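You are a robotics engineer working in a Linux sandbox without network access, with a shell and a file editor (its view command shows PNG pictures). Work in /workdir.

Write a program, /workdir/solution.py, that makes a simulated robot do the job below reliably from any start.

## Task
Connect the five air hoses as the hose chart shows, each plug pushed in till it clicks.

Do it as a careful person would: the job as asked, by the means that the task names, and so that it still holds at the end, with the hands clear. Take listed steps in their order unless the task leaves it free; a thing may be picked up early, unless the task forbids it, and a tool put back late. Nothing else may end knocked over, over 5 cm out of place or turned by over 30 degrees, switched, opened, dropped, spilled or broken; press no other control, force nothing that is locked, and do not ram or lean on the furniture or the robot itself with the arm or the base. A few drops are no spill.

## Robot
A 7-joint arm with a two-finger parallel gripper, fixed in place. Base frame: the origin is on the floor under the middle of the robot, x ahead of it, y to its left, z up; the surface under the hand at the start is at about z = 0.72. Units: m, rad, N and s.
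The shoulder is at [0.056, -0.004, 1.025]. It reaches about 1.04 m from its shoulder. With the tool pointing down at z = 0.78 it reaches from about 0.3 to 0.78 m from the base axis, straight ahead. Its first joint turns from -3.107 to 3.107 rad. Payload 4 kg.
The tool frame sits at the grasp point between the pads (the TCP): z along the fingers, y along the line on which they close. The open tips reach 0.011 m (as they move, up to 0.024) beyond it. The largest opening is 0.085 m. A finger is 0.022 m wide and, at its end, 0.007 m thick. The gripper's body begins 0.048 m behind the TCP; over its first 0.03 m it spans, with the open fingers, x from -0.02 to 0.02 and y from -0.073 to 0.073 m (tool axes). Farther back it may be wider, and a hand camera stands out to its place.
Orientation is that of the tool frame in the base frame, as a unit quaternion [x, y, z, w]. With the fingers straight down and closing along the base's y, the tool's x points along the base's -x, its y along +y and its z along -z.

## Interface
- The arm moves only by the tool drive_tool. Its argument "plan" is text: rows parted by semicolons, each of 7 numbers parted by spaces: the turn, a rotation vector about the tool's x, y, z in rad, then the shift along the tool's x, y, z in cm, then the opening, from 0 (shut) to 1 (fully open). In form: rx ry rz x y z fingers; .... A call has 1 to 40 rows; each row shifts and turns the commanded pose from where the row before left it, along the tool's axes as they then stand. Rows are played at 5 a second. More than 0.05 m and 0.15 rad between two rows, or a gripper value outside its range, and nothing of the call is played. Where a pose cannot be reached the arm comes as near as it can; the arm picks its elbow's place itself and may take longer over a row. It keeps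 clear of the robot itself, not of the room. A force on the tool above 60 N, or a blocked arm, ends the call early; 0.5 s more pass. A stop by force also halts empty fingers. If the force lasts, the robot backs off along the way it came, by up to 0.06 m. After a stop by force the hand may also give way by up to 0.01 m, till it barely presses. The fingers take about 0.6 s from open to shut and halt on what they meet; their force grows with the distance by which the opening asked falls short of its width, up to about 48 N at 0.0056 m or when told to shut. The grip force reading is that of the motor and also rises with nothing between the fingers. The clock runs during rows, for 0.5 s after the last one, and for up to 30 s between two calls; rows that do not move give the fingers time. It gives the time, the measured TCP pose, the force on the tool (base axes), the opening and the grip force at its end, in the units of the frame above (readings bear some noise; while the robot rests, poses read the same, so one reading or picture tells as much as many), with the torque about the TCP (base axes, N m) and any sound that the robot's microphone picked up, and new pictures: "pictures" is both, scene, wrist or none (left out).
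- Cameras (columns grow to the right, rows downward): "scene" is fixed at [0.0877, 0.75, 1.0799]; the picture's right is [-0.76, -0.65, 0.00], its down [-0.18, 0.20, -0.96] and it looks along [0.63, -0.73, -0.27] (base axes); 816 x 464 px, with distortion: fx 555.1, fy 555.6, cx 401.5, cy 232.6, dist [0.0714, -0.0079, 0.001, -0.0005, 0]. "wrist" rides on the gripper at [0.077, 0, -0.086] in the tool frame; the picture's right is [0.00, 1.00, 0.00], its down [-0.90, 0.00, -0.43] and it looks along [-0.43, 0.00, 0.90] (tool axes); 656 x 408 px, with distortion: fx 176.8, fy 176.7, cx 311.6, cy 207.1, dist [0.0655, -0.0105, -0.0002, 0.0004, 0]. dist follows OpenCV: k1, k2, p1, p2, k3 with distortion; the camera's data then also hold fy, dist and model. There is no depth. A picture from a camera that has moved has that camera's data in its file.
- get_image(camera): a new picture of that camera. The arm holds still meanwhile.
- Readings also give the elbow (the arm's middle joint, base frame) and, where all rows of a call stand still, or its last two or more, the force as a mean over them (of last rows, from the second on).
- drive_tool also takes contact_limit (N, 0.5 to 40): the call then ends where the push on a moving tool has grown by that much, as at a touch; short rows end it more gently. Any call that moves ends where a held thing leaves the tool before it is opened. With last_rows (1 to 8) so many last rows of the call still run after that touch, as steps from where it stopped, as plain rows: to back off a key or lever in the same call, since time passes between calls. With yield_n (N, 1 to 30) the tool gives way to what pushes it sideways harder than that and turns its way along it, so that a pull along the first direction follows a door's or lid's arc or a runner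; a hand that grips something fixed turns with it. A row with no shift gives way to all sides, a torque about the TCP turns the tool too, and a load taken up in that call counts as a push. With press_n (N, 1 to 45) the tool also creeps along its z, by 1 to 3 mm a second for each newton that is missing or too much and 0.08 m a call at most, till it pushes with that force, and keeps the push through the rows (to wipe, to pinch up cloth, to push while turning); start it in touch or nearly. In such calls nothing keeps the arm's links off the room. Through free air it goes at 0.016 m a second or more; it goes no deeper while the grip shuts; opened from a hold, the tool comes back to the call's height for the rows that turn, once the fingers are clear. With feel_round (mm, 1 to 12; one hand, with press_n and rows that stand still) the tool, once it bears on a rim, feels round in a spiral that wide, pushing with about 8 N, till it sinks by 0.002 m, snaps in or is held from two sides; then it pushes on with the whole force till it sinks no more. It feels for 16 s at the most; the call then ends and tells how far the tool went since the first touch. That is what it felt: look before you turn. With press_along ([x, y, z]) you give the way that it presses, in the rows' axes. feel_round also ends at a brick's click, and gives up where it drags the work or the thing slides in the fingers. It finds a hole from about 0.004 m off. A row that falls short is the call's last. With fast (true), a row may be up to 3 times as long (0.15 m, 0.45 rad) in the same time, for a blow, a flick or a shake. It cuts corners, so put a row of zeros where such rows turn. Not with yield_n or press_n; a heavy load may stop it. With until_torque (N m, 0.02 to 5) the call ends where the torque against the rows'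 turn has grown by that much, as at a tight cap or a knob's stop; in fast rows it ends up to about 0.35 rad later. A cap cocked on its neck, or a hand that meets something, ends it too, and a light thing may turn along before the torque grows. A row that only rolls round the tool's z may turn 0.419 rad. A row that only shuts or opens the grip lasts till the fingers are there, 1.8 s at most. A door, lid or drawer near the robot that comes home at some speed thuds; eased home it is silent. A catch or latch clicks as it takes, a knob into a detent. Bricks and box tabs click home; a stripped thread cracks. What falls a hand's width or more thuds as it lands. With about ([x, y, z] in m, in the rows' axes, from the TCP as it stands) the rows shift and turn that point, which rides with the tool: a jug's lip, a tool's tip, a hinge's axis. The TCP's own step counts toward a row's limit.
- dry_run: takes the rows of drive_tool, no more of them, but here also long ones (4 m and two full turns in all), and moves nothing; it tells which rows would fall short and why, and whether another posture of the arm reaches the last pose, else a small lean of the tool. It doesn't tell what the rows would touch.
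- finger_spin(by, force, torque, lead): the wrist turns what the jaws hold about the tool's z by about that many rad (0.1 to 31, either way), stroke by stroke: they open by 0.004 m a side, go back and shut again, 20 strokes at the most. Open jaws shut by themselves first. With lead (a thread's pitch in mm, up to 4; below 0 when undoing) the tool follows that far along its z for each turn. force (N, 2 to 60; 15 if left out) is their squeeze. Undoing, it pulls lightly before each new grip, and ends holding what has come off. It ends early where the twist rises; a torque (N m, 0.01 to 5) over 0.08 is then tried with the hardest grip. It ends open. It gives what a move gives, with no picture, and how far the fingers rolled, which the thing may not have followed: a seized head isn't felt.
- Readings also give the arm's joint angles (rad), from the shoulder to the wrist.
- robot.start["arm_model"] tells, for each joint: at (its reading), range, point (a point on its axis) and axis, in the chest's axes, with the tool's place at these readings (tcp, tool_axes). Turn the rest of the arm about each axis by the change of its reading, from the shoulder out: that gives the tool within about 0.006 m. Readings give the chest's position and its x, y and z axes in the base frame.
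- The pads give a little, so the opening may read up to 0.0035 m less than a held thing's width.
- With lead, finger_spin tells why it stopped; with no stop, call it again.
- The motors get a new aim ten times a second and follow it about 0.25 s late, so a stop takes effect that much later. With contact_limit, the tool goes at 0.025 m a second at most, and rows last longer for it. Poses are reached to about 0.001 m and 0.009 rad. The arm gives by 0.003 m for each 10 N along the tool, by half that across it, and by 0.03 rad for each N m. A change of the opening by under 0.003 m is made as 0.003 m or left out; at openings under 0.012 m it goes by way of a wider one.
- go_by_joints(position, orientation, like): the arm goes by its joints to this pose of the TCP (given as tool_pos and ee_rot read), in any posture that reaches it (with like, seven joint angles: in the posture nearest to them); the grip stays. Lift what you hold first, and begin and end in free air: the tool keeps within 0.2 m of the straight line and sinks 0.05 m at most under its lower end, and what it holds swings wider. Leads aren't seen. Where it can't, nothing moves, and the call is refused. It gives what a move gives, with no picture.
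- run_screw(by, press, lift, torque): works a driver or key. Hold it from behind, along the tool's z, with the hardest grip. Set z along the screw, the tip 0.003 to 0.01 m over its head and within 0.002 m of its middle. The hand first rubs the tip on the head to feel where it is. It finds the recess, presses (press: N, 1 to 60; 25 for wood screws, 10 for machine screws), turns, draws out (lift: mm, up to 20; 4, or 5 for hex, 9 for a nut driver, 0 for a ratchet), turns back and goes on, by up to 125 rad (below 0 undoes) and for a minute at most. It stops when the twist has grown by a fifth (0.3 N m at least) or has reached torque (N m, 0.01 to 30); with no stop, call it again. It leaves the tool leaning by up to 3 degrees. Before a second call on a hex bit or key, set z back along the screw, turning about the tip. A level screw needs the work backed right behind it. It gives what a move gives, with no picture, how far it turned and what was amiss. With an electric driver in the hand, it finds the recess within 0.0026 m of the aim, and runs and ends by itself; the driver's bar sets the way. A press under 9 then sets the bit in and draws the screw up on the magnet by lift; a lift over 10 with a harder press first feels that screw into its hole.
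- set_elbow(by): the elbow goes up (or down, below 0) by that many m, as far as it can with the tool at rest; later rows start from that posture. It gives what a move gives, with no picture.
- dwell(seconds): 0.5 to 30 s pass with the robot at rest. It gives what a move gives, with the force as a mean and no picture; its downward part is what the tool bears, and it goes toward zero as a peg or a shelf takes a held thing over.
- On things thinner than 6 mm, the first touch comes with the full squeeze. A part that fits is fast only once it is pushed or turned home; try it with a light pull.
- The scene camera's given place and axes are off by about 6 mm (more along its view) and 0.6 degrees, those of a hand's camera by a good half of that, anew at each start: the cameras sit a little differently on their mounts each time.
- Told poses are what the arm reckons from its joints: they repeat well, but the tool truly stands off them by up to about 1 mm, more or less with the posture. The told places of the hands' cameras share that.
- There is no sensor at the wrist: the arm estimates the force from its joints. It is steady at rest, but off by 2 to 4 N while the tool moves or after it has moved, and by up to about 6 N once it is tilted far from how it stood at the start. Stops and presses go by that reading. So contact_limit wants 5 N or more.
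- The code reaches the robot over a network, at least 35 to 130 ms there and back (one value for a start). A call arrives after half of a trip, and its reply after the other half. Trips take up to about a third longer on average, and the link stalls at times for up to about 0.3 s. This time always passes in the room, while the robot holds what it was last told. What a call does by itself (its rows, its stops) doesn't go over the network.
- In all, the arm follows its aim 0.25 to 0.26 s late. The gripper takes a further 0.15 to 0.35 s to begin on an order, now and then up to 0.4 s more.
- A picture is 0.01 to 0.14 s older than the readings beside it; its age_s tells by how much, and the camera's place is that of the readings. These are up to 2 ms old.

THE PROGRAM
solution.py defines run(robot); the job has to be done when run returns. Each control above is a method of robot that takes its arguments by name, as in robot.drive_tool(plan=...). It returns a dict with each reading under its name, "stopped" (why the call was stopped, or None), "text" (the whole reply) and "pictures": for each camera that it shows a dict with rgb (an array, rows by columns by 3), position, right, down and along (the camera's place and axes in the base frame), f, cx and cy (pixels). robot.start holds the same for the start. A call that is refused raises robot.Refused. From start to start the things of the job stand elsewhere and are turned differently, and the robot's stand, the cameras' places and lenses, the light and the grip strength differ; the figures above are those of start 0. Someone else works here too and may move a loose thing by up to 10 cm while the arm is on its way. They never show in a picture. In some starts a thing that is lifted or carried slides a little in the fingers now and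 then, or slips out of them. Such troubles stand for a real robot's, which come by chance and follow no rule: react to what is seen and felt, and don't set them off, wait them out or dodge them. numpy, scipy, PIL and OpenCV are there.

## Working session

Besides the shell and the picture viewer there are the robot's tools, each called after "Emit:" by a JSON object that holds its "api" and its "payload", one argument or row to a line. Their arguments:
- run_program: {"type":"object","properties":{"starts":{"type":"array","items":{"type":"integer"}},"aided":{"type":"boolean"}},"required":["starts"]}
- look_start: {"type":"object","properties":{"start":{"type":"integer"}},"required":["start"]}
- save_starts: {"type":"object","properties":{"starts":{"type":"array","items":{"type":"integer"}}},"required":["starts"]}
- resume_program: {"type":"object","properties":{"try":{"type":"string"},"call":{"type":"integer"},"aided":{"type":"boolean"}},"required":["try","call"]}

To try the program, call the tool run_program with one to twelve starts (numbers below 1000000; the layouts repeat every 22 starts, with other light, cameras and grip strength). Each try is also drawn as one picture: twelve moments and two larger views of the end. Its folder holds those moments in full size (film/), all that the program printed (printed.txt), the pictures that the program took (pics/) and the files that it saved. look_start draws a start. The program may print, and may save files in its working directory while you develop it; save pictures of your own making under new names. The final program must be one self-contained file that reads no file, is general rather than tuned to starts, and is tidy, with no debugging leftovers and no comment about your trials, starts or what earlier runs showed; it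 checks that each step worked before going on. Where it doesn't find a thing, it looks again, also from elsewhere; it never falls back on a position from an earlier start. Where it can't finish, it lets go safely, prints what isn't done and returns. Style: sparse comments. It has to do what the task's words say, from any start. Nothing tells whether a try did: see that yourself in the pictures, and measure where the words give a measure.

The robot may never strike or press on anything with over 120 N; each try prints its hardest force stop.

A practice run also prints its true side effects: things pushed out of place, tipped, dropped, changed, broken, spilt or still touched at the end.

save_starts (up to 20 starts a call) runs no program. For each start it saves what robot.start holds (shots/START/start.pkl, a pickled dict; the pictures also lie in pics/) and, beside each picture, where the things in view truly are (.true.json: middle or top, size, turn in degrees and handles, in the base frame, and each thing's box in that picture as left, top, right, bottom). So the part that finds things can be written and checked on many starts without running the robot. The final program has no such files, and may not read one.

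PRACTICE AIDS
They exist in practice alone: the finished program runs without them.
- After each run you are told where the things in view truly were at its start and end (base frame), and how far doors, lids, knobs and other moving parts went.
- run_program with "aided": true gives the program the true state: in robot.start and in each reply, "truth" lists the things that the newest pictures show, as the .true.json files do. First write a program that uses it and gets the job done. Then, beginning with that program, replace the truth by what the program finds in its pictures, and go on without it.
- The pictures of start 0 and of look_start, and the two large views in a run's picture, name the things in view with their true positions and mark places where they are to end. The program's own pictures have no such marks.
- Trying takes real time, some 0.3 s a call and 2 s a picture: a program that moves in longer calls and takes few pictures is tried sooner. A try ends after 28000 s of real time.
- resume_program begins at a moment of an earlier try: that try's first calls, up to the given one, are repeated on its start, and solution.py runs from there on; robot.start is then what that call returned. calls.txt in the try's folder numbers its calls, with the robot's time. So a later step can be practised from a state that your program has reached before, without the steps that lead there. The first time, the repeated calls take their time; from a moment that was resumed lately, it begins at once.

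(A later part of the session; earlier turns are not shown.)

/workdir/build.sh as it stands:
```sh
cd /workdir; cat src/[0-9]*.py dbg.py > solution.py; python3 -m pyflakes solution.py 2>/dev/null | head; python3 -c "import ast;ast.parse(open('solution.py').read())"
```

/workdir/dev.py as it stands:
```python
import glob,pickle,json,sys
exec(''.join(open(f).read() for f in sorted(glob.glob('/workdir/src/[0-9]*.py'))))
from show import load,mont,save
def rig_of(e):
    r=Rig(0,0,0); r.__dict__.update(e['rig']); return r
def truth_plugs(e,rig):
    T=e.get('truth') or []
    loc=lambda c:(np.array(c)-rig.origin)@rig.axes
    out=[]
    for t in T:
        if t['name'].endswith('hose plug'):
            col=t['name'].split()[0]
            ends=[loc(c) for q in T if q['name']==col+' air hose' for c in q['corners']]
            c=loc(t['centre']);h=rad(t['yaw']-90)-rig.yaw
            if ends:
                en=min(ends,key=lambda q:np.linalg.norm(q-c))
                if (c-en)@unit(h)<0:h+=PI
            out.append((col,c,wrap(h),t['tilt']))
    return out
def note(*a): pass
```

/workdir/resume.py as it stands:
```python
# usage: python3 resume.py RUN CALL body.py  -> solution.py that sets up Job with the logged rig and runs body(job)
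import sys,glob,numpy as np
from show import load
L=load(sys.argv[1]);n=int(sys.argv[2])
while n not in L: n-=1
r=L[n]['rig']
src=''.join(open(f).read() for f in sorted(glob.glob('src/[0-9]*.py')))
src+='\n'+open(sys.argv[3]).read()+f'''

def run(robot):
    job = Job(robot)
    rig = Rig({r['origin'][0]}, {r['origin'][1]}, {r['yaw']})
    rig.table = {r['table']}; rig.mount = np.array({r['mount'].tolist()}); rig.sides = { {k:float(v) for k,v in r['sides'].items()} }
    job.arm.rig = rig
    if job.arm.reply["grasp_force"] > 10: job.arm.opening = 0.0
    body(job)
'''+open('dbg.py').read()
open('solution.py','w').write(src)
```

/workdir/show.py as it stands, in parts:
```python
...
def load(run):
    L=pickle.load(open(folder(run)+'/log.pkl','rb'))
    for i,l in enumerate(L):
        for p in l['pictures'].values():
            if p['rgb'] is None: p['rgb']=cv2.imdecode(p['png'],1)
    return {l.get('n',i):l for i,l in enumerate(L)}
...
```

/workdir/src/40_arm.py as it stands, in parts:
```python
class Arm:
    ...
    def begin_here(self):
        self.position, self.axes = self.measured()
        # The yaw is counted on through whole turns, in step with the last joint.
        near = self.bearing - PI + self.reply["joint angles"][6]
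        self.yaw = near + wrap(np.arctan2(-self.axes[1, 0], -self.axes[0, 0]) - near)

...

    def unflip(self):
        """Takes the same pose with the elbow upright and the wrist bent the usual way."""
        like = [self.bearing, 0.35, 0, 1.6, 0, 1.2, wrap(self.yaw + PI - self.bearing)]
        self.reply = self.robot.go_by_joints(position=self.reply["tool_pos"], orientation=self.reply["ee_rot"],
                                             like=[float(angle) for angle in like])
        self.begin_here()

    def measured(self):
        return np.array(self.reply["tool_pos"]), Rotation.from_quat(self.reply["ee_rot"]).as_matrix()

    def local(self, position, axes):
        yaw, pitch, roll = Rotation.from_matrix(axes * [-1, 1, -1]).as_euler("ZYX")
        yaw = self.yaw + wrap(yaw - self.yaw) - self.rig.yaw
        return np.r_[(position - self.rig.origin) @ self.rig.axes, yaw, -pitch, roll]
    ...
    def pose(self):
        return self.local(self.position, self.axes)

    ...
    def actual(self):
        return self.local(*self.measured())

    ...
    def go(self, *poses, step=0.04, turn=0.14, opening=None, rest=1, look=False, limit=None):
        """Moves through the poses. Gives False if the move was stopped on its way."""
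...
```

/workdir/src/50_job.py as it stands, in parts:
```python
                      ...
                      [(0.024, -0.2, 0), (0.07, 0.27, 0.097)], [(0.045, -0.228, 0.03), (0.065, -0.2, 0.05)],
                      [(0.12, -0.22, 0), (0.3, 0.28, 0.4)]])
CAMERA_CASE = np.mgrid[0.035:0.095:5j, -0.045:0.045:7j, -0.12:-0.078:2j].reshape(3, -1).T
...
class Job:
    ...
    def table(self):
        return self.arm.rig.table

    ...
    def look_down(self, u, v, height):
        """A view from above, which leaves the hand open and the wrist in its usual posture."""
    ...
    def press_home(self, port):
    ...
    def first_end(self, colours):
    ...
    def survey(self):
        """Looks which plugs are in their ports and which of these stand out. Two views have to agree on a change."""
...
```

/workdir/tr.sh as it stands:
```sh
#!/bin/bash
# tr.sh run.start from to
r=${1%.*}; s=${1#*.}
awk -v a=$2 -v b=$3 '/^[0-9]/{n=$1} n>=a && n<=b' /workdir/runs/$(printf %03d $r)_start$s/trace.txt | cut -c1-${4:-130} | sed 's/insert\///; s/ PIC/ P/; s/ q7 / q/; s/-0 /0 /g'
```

```bash
cd /workdir; python3 - <<'EOF'
s=open('src/40_arm.py').read()
a=s.index('    def unflip(');b=s.index('    def measured(')
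s=s[:a]+'''    def unflip(self):
        """Bends the wrist the usual way again, by joints and in short stretches, high over the table."""
        model, start = self.robot.start["arm_model"], np.array(self.reply["joint angles"])
        for joints in np.linspace(start, [self.bearing, 0.15, 0, 1.45, 0, 1.55, 0], 6)[1:]:
            position, turn = np.array(model["tcp"]), Rotation.from_matrix(np.transpose(model["tool_axes"]))
            for point, axis, change in list(zip(model["point"], model["axis"], joints - model["at"]))[::-1]:
                step = Rotation.from_rotvec(change * np.array(axis))
                position, turn = point + step.apply(position - point), step * turn
            self.reply = self.robot.go_by_joints(position=(position + self.reply["chest position"]).tolist(),
                                                 orientation=turn.as_quat().tolist(), like=joints.tolist())
            self.begin_here()

'''+s[b:]
open('src/40_arm.py','w').write(s)
EOF
cat > t19.py <<'EOF'
from dev import *
np.set_printoptions(suppress=True,precision=3)
st=pickle.load(open('shots/20/start.pkl','rb'));model=st['arm_model']
def fk(joints):
    position, turn = np.array(model["tcp"]), Rotation.from_matrix(np.transpose(model["tool_axes"]))
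    for point, axis, change in list(zip(model["point"], model["axis"], joints - model["at"]))[::-1]:
        step = Rotation.from_rotvec(change * np.array(axis))
        position, turn = point + step.apply(position - point), step * turn
    return position+st['chest position'],turn
L=load('14.20')
for n in (2,19,24,30):
    p,t=fk(np.array(L[n]['joint angles']));print(p-L[n]['tool_pos'],(t*Rotation.from_quat(L[n]['ee_rot']).inv()).magnitude())
for j in np.linspace(L[2]['joint angles'],[-0.78,0.15,0,1.45,0,1.55,0],11):
    p,t=fk(j);print(j,p,t.as_matrix()[:,2])
for i in range(22):
    m=pickle.load(open(f'shots/{i}/start.pkl','rb'))['arm_model'];print(i,np.round(m['tool_axes'][0],2),end='; ')
EOF
python3 t19.py; grep -l chart shots/*/pics/*.true.json | wc -l; python3 - <<'EOF'
import json,glob,pickle,numpy as np
RG=pickle.load(open('/workdir/v/RG.pkl','rb'))
for i in range(22):
  for f in glob.glob(f'/workdir/shots/{i}/pics/*.true.json'):
    T=[t for t in json.load(open(f))['things'] if 'chart' in t['name']]
    if T:
        t=T[0];O,y=RG[i];u=np.array([np.cos(y),np.sin(y)]);v=np.array([-u[1],u[0]]);c=np.array(t['centre'])
        print(i,round((c[:2]-O)@u,3),round((c[:2]-O)@v,3),c[2],t.get('size'),round(t['yaw']-np.degrees(y)),t.get('tilt'));break
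EOF
```

```text
[ 0.    -0.     0.001] 0.0014294891433535744
[ 0.001 -0.     0.   ] 0.0024834575656955188
[0. 0. 0.] 0.0029640132722572312
[-0.    -0.001  0.   ] 0.001934602951791246
[ 0.084  0.654  1.855  1.466  2.494 -1.824 -1.491] [ 0.301 -0.297  1.121] [-0.001 -0.002 -1.   ]
[-0.002  0.604  1.669  1.464  2.245 -1.487 -1.342] [ 0.388 -0.395  1.12 ] [ 0.279 -0.226 -0.933]
[-0.089  0.553  1.484  1.463  1.995 -1.149 -1.193] [ 0.467 -0.476  1.163] [ 0.529 -0.422 -0.736]
[-0.175  0.503  1.298  1.461  1.746 -0.812 -1.044] [ 0.506 -0.544  1.233] [ 0.648 -0.602 -0.466]
[-0.262  0.452  1.113  1.46   1.496 -0.474 -0.895] [ 0.493 -0.601  1.298] [ 0.597 -0.769 -0.23 ]
[-0.348  0.402  0.927  1.458  1.247 -0.137 -0.746] [ 0.44  -0.641  1.327] [ 0.414 -0.901 -0.128]
[-0.434  0.352  0.742  1.456  0.998  0.2   -0.596] [ 0.376 -0.651  1.307] [ 0.192 -0.959 -0.207]
[-0.521  0.301  0.556  1.455  0.748  0.538 -0.447] [ 0.328 -0.62   1.247] [ 0.025 -0.901 -0.432]
[-0.607  0.251  0.371  1.453  0.499  0.875 -0.298] [ 0.312 -0.539  1.175] [-0.04  -0.705 -0.708]
[-0.694  0.2    0.185  1.452  0.249  1.213 -0.149] [ 0.319 -0.414  1.127] [-0.025 -0.384 -0.923]
[-0.78  0.15  0.    1.45  0.    1.55  0.  ] [ 0.327 -0.263  1.122] [-0.006  0.006 -1.   ]
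0 [-1.  0. -0.]; 1 [-1.  0.  0.]; 2 [-1.  0.  0.]; 3 [-1. -0.  0.]; 4 [-1.  0.  0.]; 5 [-1. -0.  0.]; 6 [-1.  0. -0.]; 7 [-1.  0.  0.]; 8 [-1.  0. -0.]; 9 [-1. -0. -0.]; 10 [-1. -0. -0.]; 11 [-1.  0. -0.]; 12 [-1.  0.  0.]; 13 [-1.  0.  0.]; 14 [-1.  0. -0.]; 15 [-1. -0.  0.]; 16 [-1.  0. -0.]; 17 [-1.  0.  0.]; 18 [-1. -0. -0.]; 19 [-1. -0. -0.]; 20 [-1.  0.  0.]; 21 [-1.  0. -0.]; 22
2 0.213 0.032 0.853 [0.42, 0.193, 0.265] -84 0
3 0.225 0.061 0.853 [0.42, 0.193, 0.265] -83 0
6 0.221 0.017 0.853 [0.42, 0.193, 0.265] -87 0
9 0.244 0.021 0.853 [0.42, 0.193, 0.265] -89 0
10 0.333 -0.064 0.853 [0.42, 0.193, 0.265] -88 0
11 0.244 -0.01 0.853 [0.42, 0.193, 0.265] -86 0
12 0.314 0.074 0.853 [0.42, 0.193, 0.265] -102 0
14 0.224 0.018 0.853 [0.42, 0.193, 0.265] -82 0
15 0.239 0.029 0.853 [0.42, 0.193, 0.265] -85 0
16 0.254 -0.012 0.853 [0.42, 0.193, 0.265] -75 0
17 0.274 0.06 0.853 [0.42, 0.193, 0.265] -72 0
```

```bash
cd /workdir; sed -i 's/(0.3, 0.28, 0.4)/(0.43, 0.29, 0.275)/; s/\[(0.12, -0.22, 0)/[(0.12, -0.24, 0)/' src/50_job.py; grep -n "0.43, 0.29" src/50_job.py; cat > b1.py <<'EOF'
def body(job):
    job.joined = {"1","OPEN","2","SHUT","P","AIR"}
    job.look_down(-0.02, -0.29, 0.26)
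    print(np.round(job.arm.reply["joint angles"],2), job.arm.reply["time"], np.degrees(job.arm.pose[3]))
    push = Job.push
    calls = []
    def short(self, farthest):
        calls.append(1)
        if len(calls) == 1:
            self.arm.go(self.arm.pose + [0.002,0,0,0,0,0], step=0.002)
            self.arm.go(np.r_[self.arm.actual[0] - 0.0005, self.arm.pose[1:]], step=0.005)
            return False
        return push(self, farthest)
    Job.push = short
    job.first_end(["green"])
    print(job.joined)
    job.not_home.add("P")
    job.press_home("P")
    job.survey()
    print(job.joined, job.not_home)
EOF
python3 resume.py 13.20 180 b1.py
```

```text
10:                      [(0.12, -0.24, 0), (0.43, 0.29, 0.275)]])
```

Emit:
{"api": "resume_program", "payload": {
  "try": "013_start20",
  "call": 180,
  "aided": true
}}

```text
start 20: the program ran to its end; ended at 587 s after 64 calls; force stops 0; side effects: none; picture: runs/015_start20/film.png
truly, at the start (base frame, m): black air hose middle [0.507, 0.413, 0.724]; black hose plug middle [0.369, 0.427, 0.727], turned -95.0 degrees; black hose plug middle [0.645, 0.402, 0.727], turned 85.0 degrees; yellow air hose middle [0.491, 0.28, 0.724]; yellow hose plug middle [0.346, 0.312, 0.727], turned -102.0 degrees; yellow hose plug middle [0.634, 0.24, 0.727], turned 73.0 degrees; red air hose middle [0.52, 0.366, 0.724]; red hose plug middle [0.371, 0.372, 0.727], turned -92.0 degrees; red hose plug middle [0.668, 0.361, 0.727], turned 88.0 degrees; green air hose middle [0.487, -0.343, 0.724]; green hose plug middle [0.349, -0.344, 0.727], turned -90.0 degrees; green hose plug middle [0.626, -0.342, 0.727], turned 90.0 degrees; blue air hose middle [0.435, -0.184, 0.724]; blue hose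 plug middle [0.299, -0.214, 0.727], turned -73.0 degrees; blue hose plug middle [0.572, -0.174, 0.727], turned 89.0 degrees
truly, at the end (base frame, m): black air hose middle [0.35, 0.057, 0.764]; black hose plug middle [0.422, 0.118, 0.76], turned 91.0 degrees; black hose plug middle [0.422, -0.008, 0.76], turned 90.0 degrees; yellow air hose middle [0.357, 0.161, 0.752]; yellow hose plug middle [0.422, 0.25, 0.76], turned 91.0 degrees; yellow hose plug middle [0.422, 0.065, 0.76], turned 89.0 degrees; red air hose middle [0.349, 0.114, 0.758]; red hose plug middle [0.421, 0.19, 0.76], turned 91.0 degrees; red hose plug middle [0.422, 0.029, 0.76], turned 89.0 degrees; green air hose middle [0.288, -0.13, 0.734]; green hose plug middle [0.422, -0.133, 0.76], turned 90.0 degrees; green hose plug middle [0.174, -0.125, 0.663], turned -102.0 degrees; blue air hose middle [0.435, -0.184, 0.724]; blue hose plug middle [0.299, -0.214, 0.727], turned -73.0 degrees; blue hose plug middle [0.572, -0.174, 0.727], turned 89.0 degrees; hose chart middle [0.727, -0.104, 0.853], turned -90.0 degrees
truly, parts that move: card tray right inner wall turns from 90 (shut) to 0 (open) degrees: 0 at the start, 0 to 0 on the way, 0 at the end
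[-0.8   0.43 -0.14  1.54  0.06  1.18  0.65] 463.3 -180.00503095380574
{'2', 'AIR', 'SHUT', '1', 'PUSH', 'OPEN', 'P'}
{'2', 'AIR', 'SHUT', '1', 'PUSH', 'OPEN', 'P'} set()
```

```bash
cd /workdir; ./tr.sh 15.20 0 60 120
```

```text
1 446s body/look_down [-0.0216 -0.2901 0.9809] 180 0 0 w85.3 F[2 1 0] q-1.6 P
2 448s body/look_down [-0.1311 -0.2891 1.1206] 180 0 0 w85.3 F[1 1 0] q-1.5 
3 450s body/look_down/unflip [0.0336 -0.4679 1.1625] -155 -22 37 w85.3 F[3 -1 -1] q-1.2 
4 453s body/look_down/unflip [0.0597 -0.5929 1.2974] -152 -36 74 w85.3 F[6 0 -1] q-0.9 
5 456s body/look_down/unflip [-0.0568 -0.6430 1.3063] 177 -50 71 w85.3 F[6 1 -1] q-0.6 
6 458s body/look_down/unflip [-0.1205 -0.5301 1.1754] 131 -36 30 w85.3 F[4 1 -2] q-0.3 
7 461s body/look_down/unflip [-0.1046 -0.2540 1.1230] 135 0 0 w85.3 F[-1 0 -1] q0.0 
8 463s body/look_down [-0.0198 -0.2899 0.9793] 180 0 0 w85.3 F[1 0 -0] q0.6 P
9 465s next_hose/look_down [-0.0199 -0.2898 0.9793] 180 0 0 w85.3 F[1 0 -0] q0.6 P
10 467s next_hose/look_down [-0.0911 -0.2898 0.8694] 180 0 0 w85.3 F[2 0 0] q0.7 P
  plugs green [([-0.084, -0.336], -179, 0.98)]
  cost green 0.01 covered 0 grip 0.01 False
11 470s body/take [-0.0783 -0.3356 0.8102] -180 0 0 w39.5 F[1 -1 0] q0.8 P
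  plugs green [([-0.084, -0.337], -180, 0.98)]
12 473s body/take [-0.0780 -0.3366 0.7949] -180 0 0 w29.6 F[1 1 0] q0.8 
13 476s body/take [-0.0784 -0.3365 0.7452] -180 0 0 w29.6 F[2 0 1] q0.8 
14 478s body/take [-0.0784 -0.3365 0.7454] -180 0 0 w14.8 F[2 0 1] q0.8 P
  seat green True 0.0044 0.0173 -2.9 2.47 T 0.0049 0.0184 0
15 481s body/lift [-0.0395 -0.3368 1.0699] -180 0 0 w14.8 F[1 0 -0] q0.8 P
16 488s body [0.0001 -0.1252 1.0697] 0 0 0 w15.1 F[2 0 -0] q-2.7 
17 491s body [-0.0852 -0.1249 0.8406] 0 0 0 w15.1 F[2 0 -0] q-2.5 
18 492s body/insert [-0.0601 -0.1251 0.8073] 0 3 0 w15.1 F[1 0 0] q-2.4 
19 493s body/line_up [-0.0494 -0.1248 0.7770] 0 3 0 w15.1 F[1 0 -0] q-2.4 P
  seat green False 0.0048 0.0173 0.1 2.15 T 0.0053 0.0173 0
20 495s body/insert [-0.0334 -0.1247 0.7773] 0 0 0 w14.8 F[2 0 -0] q-2.5 
21 498s body/insert [-0.0246 -0.1252 0.7781] 0 0 0 w14.8 F[-3 -1 2] q-2.5 
22 499s body/short [-0.0241 -0.1252 0.7782] 0 -1 0 w14.8 F[-6 -1 2] q-2.5 
23 500s body/short [-0.0242 -0.1252 0.7780] 0 0 0 w14.8 F[-1 -1 -0] q-2.5 
24 501s body/line_up [-0.0475 -0.1244 0.7796] 0 0 0 w14.8 F[2 1 -1] q-2.4 P
  seat green False 0.0048 0.0173 0.1 2.28 T 0.0052 0.0176 0
25 503s body/insert [-0.0329 -0.1253 0.7794] 0 0 0 w14.8 F[1 0 1] q-2.5 
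26 505s body/insert [-0.0244 -0.1252 0.7784] 0 -1 0 w14.8 F[-4 -2 -3] q-2.5 
27 507s body/short/push [-0.0214 -0.1252 0.7779] 0 0 0 w14.8 F[-6 0 -0] q-2.5 
28 508s body/short/push [-0.0209 -0.1252 0.7780] 0 0 0 w14.8 F[-10 0 2] q-2.5 
29 510s body/short/push [-0.0203 -0.1253 0.7779] 0 0 0 w14.8 F[-13 -1 2] q-2.5 
30 513s body/short/push [-0.0178 -0.1252 0.7780] 0 0 0 w14.8 F[-13 -1 -0] q-2.5 
31 516s body/short/push [-0.0151 -0.1251 0.7778] 0 0 0 w14.8 F[-13 0 3] q-2.5  heard: snap
  push True F 14 depth 0.0131 stalls 0
32 517s body/short/push [-0.0151 -0.1252 0.7779] 0 0 0 w14.8 F[2 1 -6] q-2.5 
  INSERT green PUSH True
33 519s body/let_go [-0.0151 -0.1252 0.7779] 0 0 0 w22.9 F[2 1 0] q-2.5 
34 521s body/let_go [-0.0302 -0.1255 0.8647] 0 0 0 w22.9 F[2 1 -0] q-2.6 
35 523s body/press_home [-0.0502 0.0003 0.8400] 0 0 0 w22.9 F[2 0 0] q-2.8 
36 525s body/press_home/push_from_behind [-0.0477 -0.0005 0.7779] 0 0 0 w22.9 F[2 2 1] q-2.7 
37 527s body/press_home/push_from_behind [-0.0480 -0.0000 0.7779] 0 0 0 w9.6 F[0 3 -0] q-2.7 
38 529s body/press_home/push_from_behind [-0.0443 0.0002 0.7780] 0 0 0 w9.6 F[-2 1 1] q-2.7 
39 530s body/press_home/push_from_behind/short/push [-0.0441 0.0001 0.7781] 0 0 0 w9.6 F[-4 1 1] q-2.7 
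40 532s body/press_home/push_from_behind/short/push [-0.0375 -0.0006 0.7787] 0 0 0 w9.9 F[-2 0 0] q-2.7 
41 534s body/press_home/push_from_behind/short/push [-0.0363 -0.0003 0.7784] 0 0 0 w9.9 F[-5 1 1] q-2.7 
42 536s body/press_home/push_from_behind/short/push [-0.0361 -0.0002 0.7783] 0 0 0 w9.9 F[-8 1 0] q-2.7 
43 538s body/press_home/push_from_behind/short/push [-0.0360 -0.0002 0.7781] 0 0 0 w9.9 F[-12 2 1] q-2.7 
44 540s body/press_home/push_from_behind/short/push [-0.0357 -0.0003 0.7774] 0 -1 0 w9.9 F[-15 2 1] q-2.6 
45 543s body/press_home/push_from_behind/short/push [-0.0357 -0.0002 0.7768] 0 -1 0 w9.9 F[-20 0 2] q-2.6 
46 546s body/press_home/push_from_behind/short/push [-0.0355 -0.0003 0.7765] 0 -1 0 w9.9 F[-24 0 2] q-2.5 
47 548s body/press_home/push_from_behind/short/push [-0.0352 -0.0002 0.7759] 0 -1 0 w9.9 F[-29 2 1] q-2.5 
48 551s body/press_home/push_from_behind/short/push [-0.0351 -0.0001 0.7755] 0 -1 0 w9.9 F[-31 2 -0] q-2.6 
49 554s body/press_home/push_from_behind/short/push [-0.0351 -0.0001 0.7754] 0 -2 0 w9.9 F[-34 0 0] q-2.6 
50 555s body/press_home/push_from_behind/short/push [-0.0351 -0.0001 0.7754] 0 -1 0 w9.9 F[-34 -1 1] q-2.5 
51 557s body/press_home/push_from_behind/short/push [-0.0350 -0.0001 0.7754] 0 -2 1 w9.9 F[-35 -1 1] q-2.5 
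52 559s body/press_home/push_from_behind/short/push [-0.0351 -0.0001 0.7752] 0 -1 0 w9.9 F[-34 -1 0] q-2.5 
53 561s body/press_home/push_from_behind/short/push [-0.0350 -0.0001 0.7752] 0 -2 1 w9.9 F[-35 -2 1] q-2.5 
54 563s body/press_home/push_from_behind/short/push [-0.0350 -0.0001 0.7751] 0 -2 0 w9.9 F[-35 -3 2] q-2.5 
55 565s body/press_home/push_from_behind/short/push [-0.0351 -0.0001 0.7750] 0 -1 0 w9.9 F[-34 -2 0] q-2.5 
  push False F 35 depth 0.0137 stalls 5
56 567s body/press_home/push_from_behind/short/push [-0.0361 -0.0000 0.7767] 0 0 0 w9.9 F[0 3 -3] q-2.5 
57 569s body/press_home/let_go [-0.0361 0.0001 0.7768] 0 0 0 w21.6 F[2 1 -0] q-2.5 
58 571s body/press_home/let_go [-0.0508 -0.0005 0.8637] 0 0 0 w21.6 F[1 0 -1] q-2.7 
59 578s body/survey/look_down [-0.0599 0.2503 0.8487] 180 0 0 w85.3 F[2 0 0] q-0.8 P
60 580s body/survey/look_down [-0.0598 0.1800 0.8492] -180 0 0 w85.3 F[2 0 1] q-0.7 P
```

```bash
cd /workdir; sh build.sh; grep -c "truth" src/*.py
```

```text
src/00_head.py:0
src/10_cam.py:0
src/15_mask.py:0
src/20_rig.py:0
src/30_plug.py:0
src/40_arm.py:0
src/50_job.py:0
```

Emit:
{"api": "run_program", "payload": {
  "starts": [127,122,115,131,113,121]
}}

```text
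start 127: the program ran to its end; ended at 1054 s after 439 calls; force stops 0; side effects: none; picture: runs/016_start127/film.png
truly, at the start (base frame, m): black air hose middle [0.218, 0.604, 0.726]; black hose plug middle [0.113, 0.516, 0.728], turned -56.0 degrees; black hose plug middle [0.31, 0.707, 0.727], turned 142.0 degrees; yellow air hose middle [0.165, 0.547, 0.726]; yellow hose plug middle [0.045, 0.46, 0.727], turned -51.0 degrees; yellow hose plug middle [0.291, 0.626, 0.728], turned 122.0 degrees; red air hose middle [0.115, 0.584, 0.724]; red hose plug middle [0.001, 0.489, 0.727], turned -50.0 degrees; red hose plug middle [0.229, 0.68, 0.727], turned 130.0 degrees; green air hose middle [0.652, 0.195, 0.732]; green hose plug middle [0.525, 0.14, 0.727], turned 110.0 degrees; green hose plug middle [0.779, 0.251, 0.727], turned -62.0 degrees; blue air hose middle [0.581, 0.101, 0.724]; blue hose plug middle [0.491, -0.004, 0.727], turned -42.0 degrees; blue hose plug middle [0.663, 0.212, 0.727], turned 144.0 degrees; hose chart middle [0.535, 0.538, 0.853], turned -27.0 degrees
truly, at the end (base frame, m): black air hose middle [0.281, 0.284, 0.763]; black hose plug middle [0.286, 0.382, 0.76], turned -45.0 degrees; black hose plug middle [0.375, 0.293, 0.76], turned -47.0 degrees; yellow air hose middle [0.209, 0.365, 0.756]; yellow hose plug middle [0.193, 0.475, 0.76], turned 136.0 degrees; yellow hose plug middle [0.323, 0.344, 0.76], turned 134.0 degrees; red air hose middle [0.239, 0.326, 0.756]; red hose plug middle [0.235, 0.432, 0.76], turned 136.0 degrees; red hose plug middle [0.349, 0.319, 0.76], turned 134.0 degrees; green air hose middle [0.374, 0.188, 0.756]; green hose plug middle [0.463, 0.205, 0.76], turned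 -45.0 degrees; green hose plug middle [0.4, 0.267, 0.76], turned 137.0 degrees; blue air hose middle [0.412, 0.152, 0.759]; blue hose plug middle [0.509, 0.159, 0.76], turned 134.0 degrees; blue hose plug middle [0.426, 0.242, 0.76], turned 133.0 degrees; hose chart middle [0.535, 0.538, 0.853], turned -27.0 degrees
truly, parts that move: card tray right inner wall turns from 90 (shut) to 0 (open) degrees: 0 at the start, 0 to 0 on the way, 0 at the end; card tray right wall top turns from 90 (shut) to 0 (open) degrees: 0 at the start, 0 to 0 on the way, 0 at the end; card tray right front ear turns from 90 (shut) to 0 (open) degrees: 0 at the start, 0 to 0 on the way, 0 at the end
56   INSERT from behind red SHUT True False
188   MISHAP black the plug got away
264   MISHAP green the plug got away
284   MISHAP green the plug got away
304   MISHAP green the plug got away
327   MISHAP green the plug got away
350   MISHAP green the plug got away

start 122: the program ran to its end; ended at 660 s after 269 calls; force stops 0; side effects: none; picture: runs/016_start122/film.png
truly, at the start (base frame, m): black air hose middle [0.215, 0.628, 0.724]; black hose plug middle [0.098, 0.552, 0.727], turned -57.0 degrees; black hose plug middle [0.33, 0.705, 0.727], turned 123.0 degrees; yellow air hose middle [0.203, 0.518, 0.724]; yellow hose plug middle [0.103, 0.408, 0.727], turned -42.0 degrees; yellow hose plug middle [0.303, 0.627, 0.727], turned 138.0 degrees; red air hose middle [0.155, 0.556, 0.724]; red hose plug middle [0.038, 0.465, 0.727], turned -52.0 degrees; red hose plug middle [0.273, 0.647, 0.727], turned 128.0 degrees; green air hose middle [0.675, 0.119, 0.727]; green hose plug middle [0.541, 0.081, 0.728], turned -73.0 degrees; green hose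 plug middle [0.808, 0.16, 0.728], turned 109.0 degrees; blue air hose middle [0.621, 0.058, 0.724]; blue hose plug middle [0.556, -0.064, 0.727], turned -28.0 degrees; blue hose plug middle [0.683, 0.182, 0.727], turned 152.0 degrees; hose chart middle [0.589, 0.537, 0.853], turned -57.0 degrees
truly, at the end (base frame, m): black air hose middle [0.31, 0.256, 0.761]; black hose plug middle [0.41, 0.257, 0.76], turned 134.0 degrees; black hose plug middle [0.321, 0.347, 0.76], turned 135.0 degrees; yellow air hose middle [0.245, 0.33, 0.752]; yellow hose plug middle [0.228, 0.439, 0.76], turned 136.0 degrees; yellow hose plug middle [0.358, 0.308, 0.76], turned 133.0 degrees; red air hose middle [0.273, 0.293, 0.757]; red hose plug middle [0.27, 0.397, 0.76], turned 137.0 degrees; red hose plug middle [0.385, 0.283, 0.76], turned 134.0 degrees; green air hose middle [0.408, 0.154, 0.752]; green hose plug middle [0.499, 0.169, 0.76], turned 135.0 degrees; green hose plug middle [0.435, 0.232, 0.759], turned 129.0 degrees; blue air hose middle [0.448, 0.117, 0.762]; blue hose plug middle [0.544, 0.124, 0.76], turned 134.0 degrees; blue hose plug middle [0.461, 0.207, 0.76], turned 80.0 degrees
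truly, parts that move: card tray right inner wall turns from 90 (shut) to 0 (open) degrees: 0 at the start, 0 to 0 on the way, 0 at the end; card tray right wall top turns from 90 (shut) to 0 (open) degrees: 0 at the start, 0 to 0 on the way, 0 at the end; card tray right front ear turns from 90 (shut) to 0 (open) degrees: 0 at the start, 0 to 0 on the way, 0 at the end; card tray right outer wall turns from 90 (shut) to 0 (open) degrees: 0 at the start, 0 to 0 on the way, 0 at the end

start 115: the program ran to its end; ended at 730 s after 302 calls; force stops 0; side effects: none; picture: runs/016_start115/film.png
truly, at the start (base frame, m): black air hose middle [0.217, 0.573, 0.724]; black hose plug middle [0.118, 0.476, 0.727], turned -46.0 degrees; black hose plug middle [0.315, 0.671, 0.727], turned 133.0 degrees; yellow air hose middle [0.252, 0.448, 0.725]; yellow hose plug middle [0.13, 0.363, 0.727], turned -53.0 degrees; yellow hose plug middle [0.378, 0.526, 0.728], turned 120.0 degrees; red air hose middle [0.244, 0.48, 0.726]; red hose plug middle [0.21, 0.336, 0.728], turned 168.0 degrees; red hose plug middle [0.287, 0.623, 0.728], turned -19.0 degrees; green air hose middle [0.744, 0.015, 0.724]; green hose plug middle [0.655, -0.091, 0.727], turned -40.0 degrees; green hose plug middle [0.833, 0.121, 0.727], turned 140.0 degrees; blue air hose middle [0.737, 0.102, 0.724]; blue hose plug middle [0.652, -0.008, 0.727], turned -37.0 degrees; blue hose plug middle [0.82, 0.213, 0.727], turned 143.0 degrees; hose chart middle [0.621, 0.365, 0.853], turned -48.0 degrees
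truly, at the end (base frame, m): black air hose middle [0.347, 0.218, 0.759]; black hose plug middle [0.446, 0.222, 0.76], turned 135.0 degrees; black hose plug middle [0.356, 0.31, 0.76], turned 136.0 degrees; yellow air hose middle [0.282, 0.294, 0.761]; yellow hose plug middle [0.264, 0.404, 0.76], turned 136.0 degrees; yellow hose plug middle [0.395, 0.273, 0.76], turned 134.0 degrees; red air hose middle [0.312, 0.252, 0.758]; red hose plug middle [0.419, 0.247, 0.76], turned -46.0 degrees; red hose plug middle [0.306, 0.362, 0.76], turned -44.0 degrees; green air hose middle [0.444, 0.117, 0.756]; green hose plug middle [0.534, 0.134, 0.76], turned 135.0 degrees; green hose plug middle [0.471, 0.197, 0.76], turned 135.0 degrees; blue air hose middle [0.483, 0.081, 0.756]; blue hose plug middle [0.579, 0.088, 0.76], turned 134.0 degrees; blue hose plug middle [0.496, 0.17, 0.76], turned 134.0 degrees; hose chart middle [0.621, 0.365, 0.853], turned -48.0 degrees
truly, parts that move: card tray right inner wall turns from 90 (shut) to 0 (open) degrees: 0 at the start, 0 to 0 on the way, 0 at the end; card tray right wall top turns from 90 (shut) to 0 (open) degrees: 0 at the start, 0 to 0 on the way, 0 at the end; card tray right front ear turns from 90 (shut) to 0 (open) degrees: 0 at the start, 0 to 0 on the way, 0 at the end
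76   MISHAP yellow stopped in row 4: the held thing left the tool; the commanded pose is 
168   INSERT from behind yellow OPEN True False

start 131: the program ran to its end; ended at 705 s after 282 calls; force stops 0; side effects: none; picture: runs/016_start131/film.png
truly, at the start (base frame, m): black air hose middle [0.697, 0.419, 0.724]; black hose plug middle [0.579, 0.49, 0.727], turned -125.0 degrees; black hose plug middle [0.825, 0.368, 0.727], turned 71.0 degrees; yellow air hose middle [0.643, 0.411, 0.727]; yellow hose plug middle [0.504, 0.358, 0.728], turned -68.0 degrees; yellow hose plug middle [0.784, 0.457, 0.727], turned 108.0 degrees; red air hose middle [0.595, 0.327, 0.724]; red hose plug middle [0.447, 0.324, 0.727], turned -89.0 degrees; red hose plug middle [0.744, 0.33, 0.727], turned 91.0 degrees; green air hose middle [0.597, -0.324, 0.724]; green hose plug middle [0.459, -0.318, 0.727], turned -93.0 degrees; green hose plug middle [0.736, -0.33, 0.727], turned 87.0 degrees; blue air hose middle [0.575, -0.169, 0.724]; blue hose plug middle [0.441, -0.132, 0.727], turned -105.0 degrees; blue hose plug middle [0.709, -0.203, 0.727], turned 75.0 degrees
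truly, at the end (base frame, m): black air hose middle [0.499, 0.109, 0.763]; black hose plug middle [0.572, 0.168, 0.76], turned 91.0 degrees; black hose plug middle [0.571, 0.042, 0.76], turned 90.0 degrees; yellow air hose middle [0.507, 0.209, 0.755]; yellow hose plug middle [0.572, 0.3, 0.76], turned 91.0 degrees; yellow hose plug middle [0.572, 0.114, 0.76], turned 90.0 degrees; red air hose middle [0.5, 0.162, 0.756]; red hose plug middle [0.572, 0.24, 0.76], turned 91.0 degrees; red hose plug middle [0.572, 0.078, 0.76], turned 90.0 degrees; green air hose middle [0.497, -0.03, 0.756]; green hose plug middle [0.572, -0.083, 0.76], turned 90.0 degrees; green hose plug middle [0.572, 0.006, 0.76], turned 90.0 degrees; blue air hose middle [0.499, -0.084, 0.757]; blue hose plug middle [0.571, -0.147, 0.76], turned 89.0 degrees; blue hose plug middle [0.572, -0.03, 0.76], turned 89.0 degrees
truly, parts that move: card tray right inner wall turns from 90 (shut) to 0 (open) degrees: 0 at the start, 0 to 0 on the way, 0 at the end

start 113: the program ran to its end; ended at 657 s after 268 calls; force stops 0; side effects: none; picture: runs/016_start113/film.png
truly, at the start (base frame, m): black air hose middle [0.249, 0.735, 0.727]; black hose plug middle [0.127, 0.67, 0.728], turned -63.0 degrees; black hose plug middle [0.369, 0.804, 0.728], turned 119.0 degrees; yellow air hose middle [0.245, 0.732, 0.724]; yellow hose plug middle [0.179, 0.6, 0.727], turned -30.0 degrees; yellow hose plug middle [0.304, 0.868, 0.727], turned 158.0 degrees; red air hose middle [0.164, 0.724, 0.724]; red hose plug middle [0.097, 0.592, 0.727], turned -30.0 degrees; red hose plug middle [0.217, 0.863, 0.727], turned 162.0 degrees; green air hose middle [0.739, 0.292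, 0.724]; green hose plug middle [0.672, 0.17, 0.727], turned -29.0 degrees; green hose plug middle [0.805, 0.413, 0.727], turned 152.0 degrees; blue air hose middle [0.69, 0.231, 0.727]; blue hose plug middle [0.572, 0.158, 0.728], turned -55.0 degrees; blue hose plug middle [0.816, 0.288, 0.728], turned 111.0 degrees; hose chart middle [0.534, 0.614, 0.853], turned -38.0 degrees
truly, at the end (base frame, m): black air hose middle [0.32, 0.388, 0.76]; black hose plug middle [0.321, 0.488, 0.76], turned -44.0 degrees; black hose plug middle [0.41, 0.399, 0.76], turned -45.0 degrees; yellow air hose middle [0.245, 0.472, 0.754]; yellow hose plug middle [0.228, 0.581, 0.76], turned 136.0 degrees; yellow hose plug middle [0.359, 0.45, 0.76], turned 134.0 degrees; red air hose middle [0.273, 0.433, 0.764]; red hose plug middle [0.27, 0.538, 0.76], turned 136.0 degrees; red hose plug middle [0.384, 0.424, 0.76], turned 134.0 degrees; green air hose middle [0.408, 0.293, 0.757]; green hose plug middle [0.498, 0.31, 0.76], turned 135.0 degrees; green hose plug middle [0.435, 0.373, 0.76], turned 136.0 degrees; blue air hose middle [0.447, 0.258, 0.756]; blue hose plug middle [0.543, 0.265, 0.76], turned 134.0 degrees; blue hose plug middle [0.461, 0.348, 0.76], turned 135.0 degrees; hose chart middle [0.534, 0.614, 0.853], turned -38.0 degrees
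truly, parts that move: card tray right inner wall turns from 90 (shut) to 0 (open) degrees: 0 at the start, 0 to 0 on the way, 0 at the end

start 121: the program ran to its end; ended at 211 s after 166 calls; force stops 0; side effects: none; picture: runs/016_start121/film.png
truly, at the start (base frame, m): black air hose middle [0.196, 0.591, 0.724]; black hose plug middle [0.128, 0.47, 0.727], turned -29.0 degrees; black hose plug middle [0.261, 0.713, 0.727], turned 153.0 degrees; yellow air hose middle [0.248, 0.522, 0.724]; yellow hose plug middle [0.13, 0.431, 0.727], turned -52.0 degrees; yellow hose plug middle [0.366, 0.613, 0.727], turned 128.0 degrees; red air hose middle [0.233, 0.635, 0.729]; red hose plug middle [0.093, 0.585, 0.727], turned 111.0 degrees; red hose plug middle [0.37, 0.692, 0.728], turned -73.0 degrees; green air hose middle [0.702, 0.042, 0.724]; green hose plug middle [0.602, -0.053, 0.727], turned -49.0 degrees; green hose plug middle [0.793, 0.146, 0.727], turned 141.0 degrees; blue air hose middle [0.707, 0.159, 0.724]; blue hose plug middle [0.591, 0.085, 0.727], turned -61.0 degrees; blue hose plug middle [0.81, 0.25, 0.727], turned 135.0 degrees
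truly, at the end (base frame, m): black air hose middle [0.196, 0.591, 0.724]; black hose plug middle [0.128, 0.47, 0.727], turned -29.0 degrees; black hose plug middle [0.261, 0.713, 0.727], turned 153.0 degrees; yellow air hose middle [0.248, 0.522, 0.724]; yellow hose plug middle [0.13, 0.431, 0.727], turned -52.0 degrees; yellow hose plug middle [0.366, 0.613, 0.727], turned 128.0 degrees; red air hose middle [0.233, 0.635, 0.729]; red hose plug middle [0.093, 0.585, 0.727], turned 111.0 degrees; red hose plug middle [0.37, 0.692, 0.728], turned -73.0 degrees; green air hose middle [0.702, 0.042, 0.724]; green hose plug middle [0.602, -0.053, 0.727], turned -49.0 degrees; green hose plug middle [0.793, 0.146, 0.727], turned 141.0 degrees; blue air hose middle [0.707, 0.159, 0.724]; blue hose plug middle [0.591, 0.085, 0.727], turned -61.0 degrees; hose chart middle [0.632, 0.47, 0.853], turned -41.0 degrees
16   MISHAP None a pose is out of reach
19   MISHAP None a pose is out of reach
22   MISHAP None a pose is out of reach
25   MISHAP None a pose is out of reach
28   MISHAP None a pose is out of reach
31   MISHAP None a pose is out of reach
34   MISHAP None a pose is out of reach
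37   MISHAP None a pose is out of reach
40   MISHAP None a pose is out of reach
43   MISHAP None a pose is out of reach
46   MISHAP None a pose is out of reach
49   MISHAP None a pose is out of reach
52   MISHAP None a pose is out of reach
55   MISHAP None a pose is out of reach
58   MISHAP None a pose is out of reach
61   MISHAP None a pose is out of reach
64   MISHAP None a pose is out of reach
67   MISHAP None a pose is out of reach
70   MISHAP None a pose is out of reach
73   MISHAP None a pose is out of reach
76   MISHAP None a pose is out of reach
79   MISHAP None a pose is out of reach
82   MISHAP None a pose is out of reach
85   MISHAP None a pose is out of reach
88   MISHAP None a pose is out of reach
91   MISHAP None a pose is out of reach
94   MISHAP None a pose is out of reach
97   MISHAP None a pose is out of reach
100   MISHAP None a pose is out of reach
103   MISHAP None a pose is out of reach
106   MISHAP None a pose is out of reach
109   MISHAP None a pose is out of reach
112   MISHAP None a pose is out of reach
115   MISHAP None a pose is out of reach
118   MISHAP None a pose is out of reach
121   MISHAP None a pose is out of reach
124   MISHAP None a pose is out of reach
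127   MISHAP None a pose is out of reach
130   MISHAP None a pose is out of reach
133   MISHAP None a pose is out of reach
136   MISHAP None a pose is out of reach
139   MISHAP None a pose is out of reach
142   MISHAP None a pose is out of reach
145   MISHAP None a pose is out of reach
148   MISHAP None a pose is out of reach
151   MISHAP None a pose is out of reach
154   MISHAP None a pose is out of reach
157   MISHAP None a pose is out of reach
160   MISHAP None a pose is out of reach
163   MISHAP None a pose is out of reach
Not done: the yellow hose, 1 to OPEN
Not done: the red hose, 2 to SHUT
Not done: the black hose, P to AIR
Not done: the blue hose, 4 to BACK
Not done: the green hose, 3 to PUSH
```

```bash
cd /workdir; ./tr.sh 16.121 0 22 170; python3 - <<'EOF'
from show import load
import numpy as np
L=load('16.121')
for n,e in L.items():
    if n<20: print(n,np.round(e['joint angles'],2).tolist())
print(L[16]['text'][:700])
EOF
```

```text
spot 2.9132137298583984
1 4s find_rig [-0.0595 0.0310 0.9204] -25 0 0 w85.3 F[1 0 1] q2.0 P
spot 2.4801974296569824
2 7s find_rig/touch_table [-0.0804 0.0300 0.8001] -90 0 0 w14.7 F[1 0 1] q0.6 
3 10s find_rig/touch_table [-0.0800 0.0297 0.7544] -90 0 0 w14.7 F[0 -1 1] q0.5 
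4 13s find_rig/touch_table [-0.0796 0.0298 0.7447] -90 0 0 w14.7 F[0 0 3] q0.5  stopped in row 14: the force on the tool changed by as much as was asked; the c
5 14s find_rig/touch_table [-0.0800 0.0297 0.8009] -90 0 0 w14.7 F[0 0 0] q0.6 
6 16s find_rig [-0.0776 0.0414 0.8001] -85 0 0 w85.3 F[0 -1 0] q0.6 P out of reach, approached as far as the arm can: row 1 (row 1: joint 1 at its end (1 is at the s
7 16s find_rig [-0.0770 0.0414 0.8004] -84 0 0 w85.3 F[0 0 0] q0.6 P out of reach, approached as far as the arm can: row 1 (row 1: joint 1 at its end (1 is at the s
8 18s find_rig [-0.0594 0.0202 0.7857] -35 0 0 w85.3 F[0 0 1] q1.5 P
9 21s find_rig [-0.0897 -0.0999 0.7855] -90 0 0 w85.3 F[0 0 0] q0.8 P
10 22s find_rig [-0.0894 0.0453 0.7864] -90 0 0 w85.3 F[1 0 0] q0.4 P out of reach, approached as far as the arm can: row 5 (row 5: joint 1 at its end (1 is at the s
11 23s find_rig [-0.0906 0.0499 0.7861] -104 -1 0 w85.3 F[0 0 1] q0.2 P out of reach, approached as far as the arm can: row 3 (row 3: joint 1 at its end (1 is at the
12 28s find_rig [-0.0901 -0.1003 0.7860] 90 0 0 w85.3 F[0 0 1] q-2.2 P
13 30s find_rig [-0.0712 0.0158 0.7870] 54 0 0 w85.3 F[0 0 1] q-3.1 P out of reach, approached as far as the arm can: row 5 (row 5: joint 1, 7 at its end (1 is at the
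14 31s find_rig [-0.0658 0.0038 0.7968] 48 1 1 w85.3 F[0 1 -1] q-3.1 P out of reach, approached as far as the arm can: row 2 (row 2: joint 1, 7 at its end (1 is at th
15 33s find_rig [-0.0551 -0.1498 0.7853] 10 0 0 w85.3 F[0 0 -0] q-3.1 P
fit 28 0.7207197402603323 [ 0.0016  0.0012 -0.0037 -0.0007 -0.002   0.002 ]
16 37s next_hose/look_down [-0.0405 0.0313 0.8902] 70 0 0 w85.3 F[0 0 0] q-2.7 P out of reach, approached as far as the arm can: row 10 (row 10: joint 1 at its end 
  MISHAP None a pose is out of reach
17 38s let_go_safely [-0.0404 0.0313 0.8901] 70 0 0 w85.3 F[0 0 0] q-2.7 
18 40s let_go_safely [-0.0400 0.0313 0.9297] 70 0 0 w85.3 F[0 1 0] q-2.7 
19 41s next_hose/look_down [-0.0403 0.0341 0.9306] 71 0 0 w85.3 F[1 0 -0] q-2.7 P out of reach, approached as far as the arm can: row 2 (row 2: joint 1 at its end (1
  MISHAP None a pose is out of reach
20 42s let_go_safely [-0.0403 0.0342 0.9306] 71 0 0 w85.3 F[1 0 -0] q-2.7 
21 44s let_go_safely [-0.0403 0.0345 0.9701] 71 -1 0 w85.3 F[0 1 1] q-2.6 
22 45s next_hose/look_down [-0.0402 0.0374 0.9706] 72 0 0 w85.3 F[1 0 0] q-2.6 P out of reach, approached as far as the arm can: row 2 (row 2: joint 1 at its end (
  MISHAP None a pose is out of reach
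1 [3.02, -0.88, 1.7, 1.78, 0.91, 1.34, 1.97]
2 [3.06, -1.06, 1.86, 1.97, 1.17, 1.14, 0.63]
3 [3.06, -1.25, 1.81, 2.0, 1.36, 1.23, 0.52]
4 [3.06, -1.29, 1.8, 2.0, 1.4, 1.25, 0.5]
5 [3.04, -1.19, 1.7, 1.97, 1.27, 1.31, 0.56]
6 [3.06, -1.3, 1.6, 1.97, 1.33, 1.44, 0.58]
7 [3.06, -1.3, 1.6, 1.96, 1.33, 1.44, 0.59]
8 [3.04, -1.4, 1.56, 1.92, 1.41, 1.52, 1.5]
9 [2.75, -1.36, 1.59, 1.91, 1.39, 1.48, 0.84]
10 [3.06, -1.35, 1.58, 2.02, 1.38, 1.46, 0.44]
11 [3.06, -1.36, 1.57, 2.03, 1.39, 1.47, 0.17]
12 [2.77, -1.15, 1.83, 1.91, 1.24, 1.2, -2.21]
13 [3.06, -1.05, 1.94, 1.94, 1.16, 1.08, -3.06]
14 [3.06, -0.97, 2.02, 1.91, 1.05, 1.01, -3.06]
15 [3.0, -0.86, 2.45, 1.71, 0.7, 0.83, -3.05]
16 [3.06, -1.04, 1.64, 1.76, 1.06, 1.41, -2.74]
17 [3.06, -1.04, 1.65, 1.76, 1.05, 1.41, -2.74]
18 [3.05, -0.98, 1.6, 1.7, 0.98, 1.47, -2.7]
19 [3.06, -0.98, 1.6, 1.7, 0.98, 1.48, -2.69]
time: 36.9
tool_pos: [0.4023, 0.2944, 0.8902]
ee_rot: [0.845, -0.534, -0.001, -0.002]
contact_force: [0.5, 0.0, 0.4]
ft_torque: [-0.05, 0.11, 0.01]
gripper_width: 0.0853
grasp_force: 0.0
joint angles: [3.058, -1.04, 1.644, 1.758, 1.056, 1.41, -2.742]
elbow: [0.4189, -0.0179, 1.2429]
out of reach, approached as far as the arm can: row 10 (row 10: joint 1 at its end (1 is at the shoulder); short by 0.005 m and 0.035 rad)
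joints allow a turn about the tool's z of: [0.349, -5.76]
chest position: [-0.0001, 0.0002, 1.0247]
chest axes: [[1.0, 0.0, 0.0], [0.0, 1.0, 0.0], [0.0, 0.0, 1.0]]
```

```bash
cd /workdir; grep survey runs/016_start122/trace.txt | tail -13 | cut -c1-100; python3 show.py 16.122 3 c264 c266 c267
```

```text
266 654s survey/look_down [-0.0599 0.0001 0.8513] 180 -0 0 w85.0 F[1 3 -1] q7 0.3 PIC
267 655s survey/look_down [-0.0593 -0.1005 0.8508] 180 0 -0 w85.0 F[1 2 -2] q7 0.5 PIC
268 657s survey/look_down [-0.0595 -0.1799 0.8508] -180 0 -0 w85.0 F[2 3 -2] q7 0.7 PIC
  survey P [-0.0105 -0.011 ]
  survey AIR [-0.009  -0.0095]
  survey 1 [-0.0105 -0.0105]
  survey OPEN [-0.01 -0.01]
  survey 2 [-0.0095 -0.0095]
  survey SHUT [-0.0095 -0.01  ]
  survey 3 [-0.0105 -0.011 ]
  survey PUSH [-0.0105 -0.01  ]
  survey 4 [-0.0105 -0.01  ]
  survey BACK [-0.0105 -0.011 ]
```

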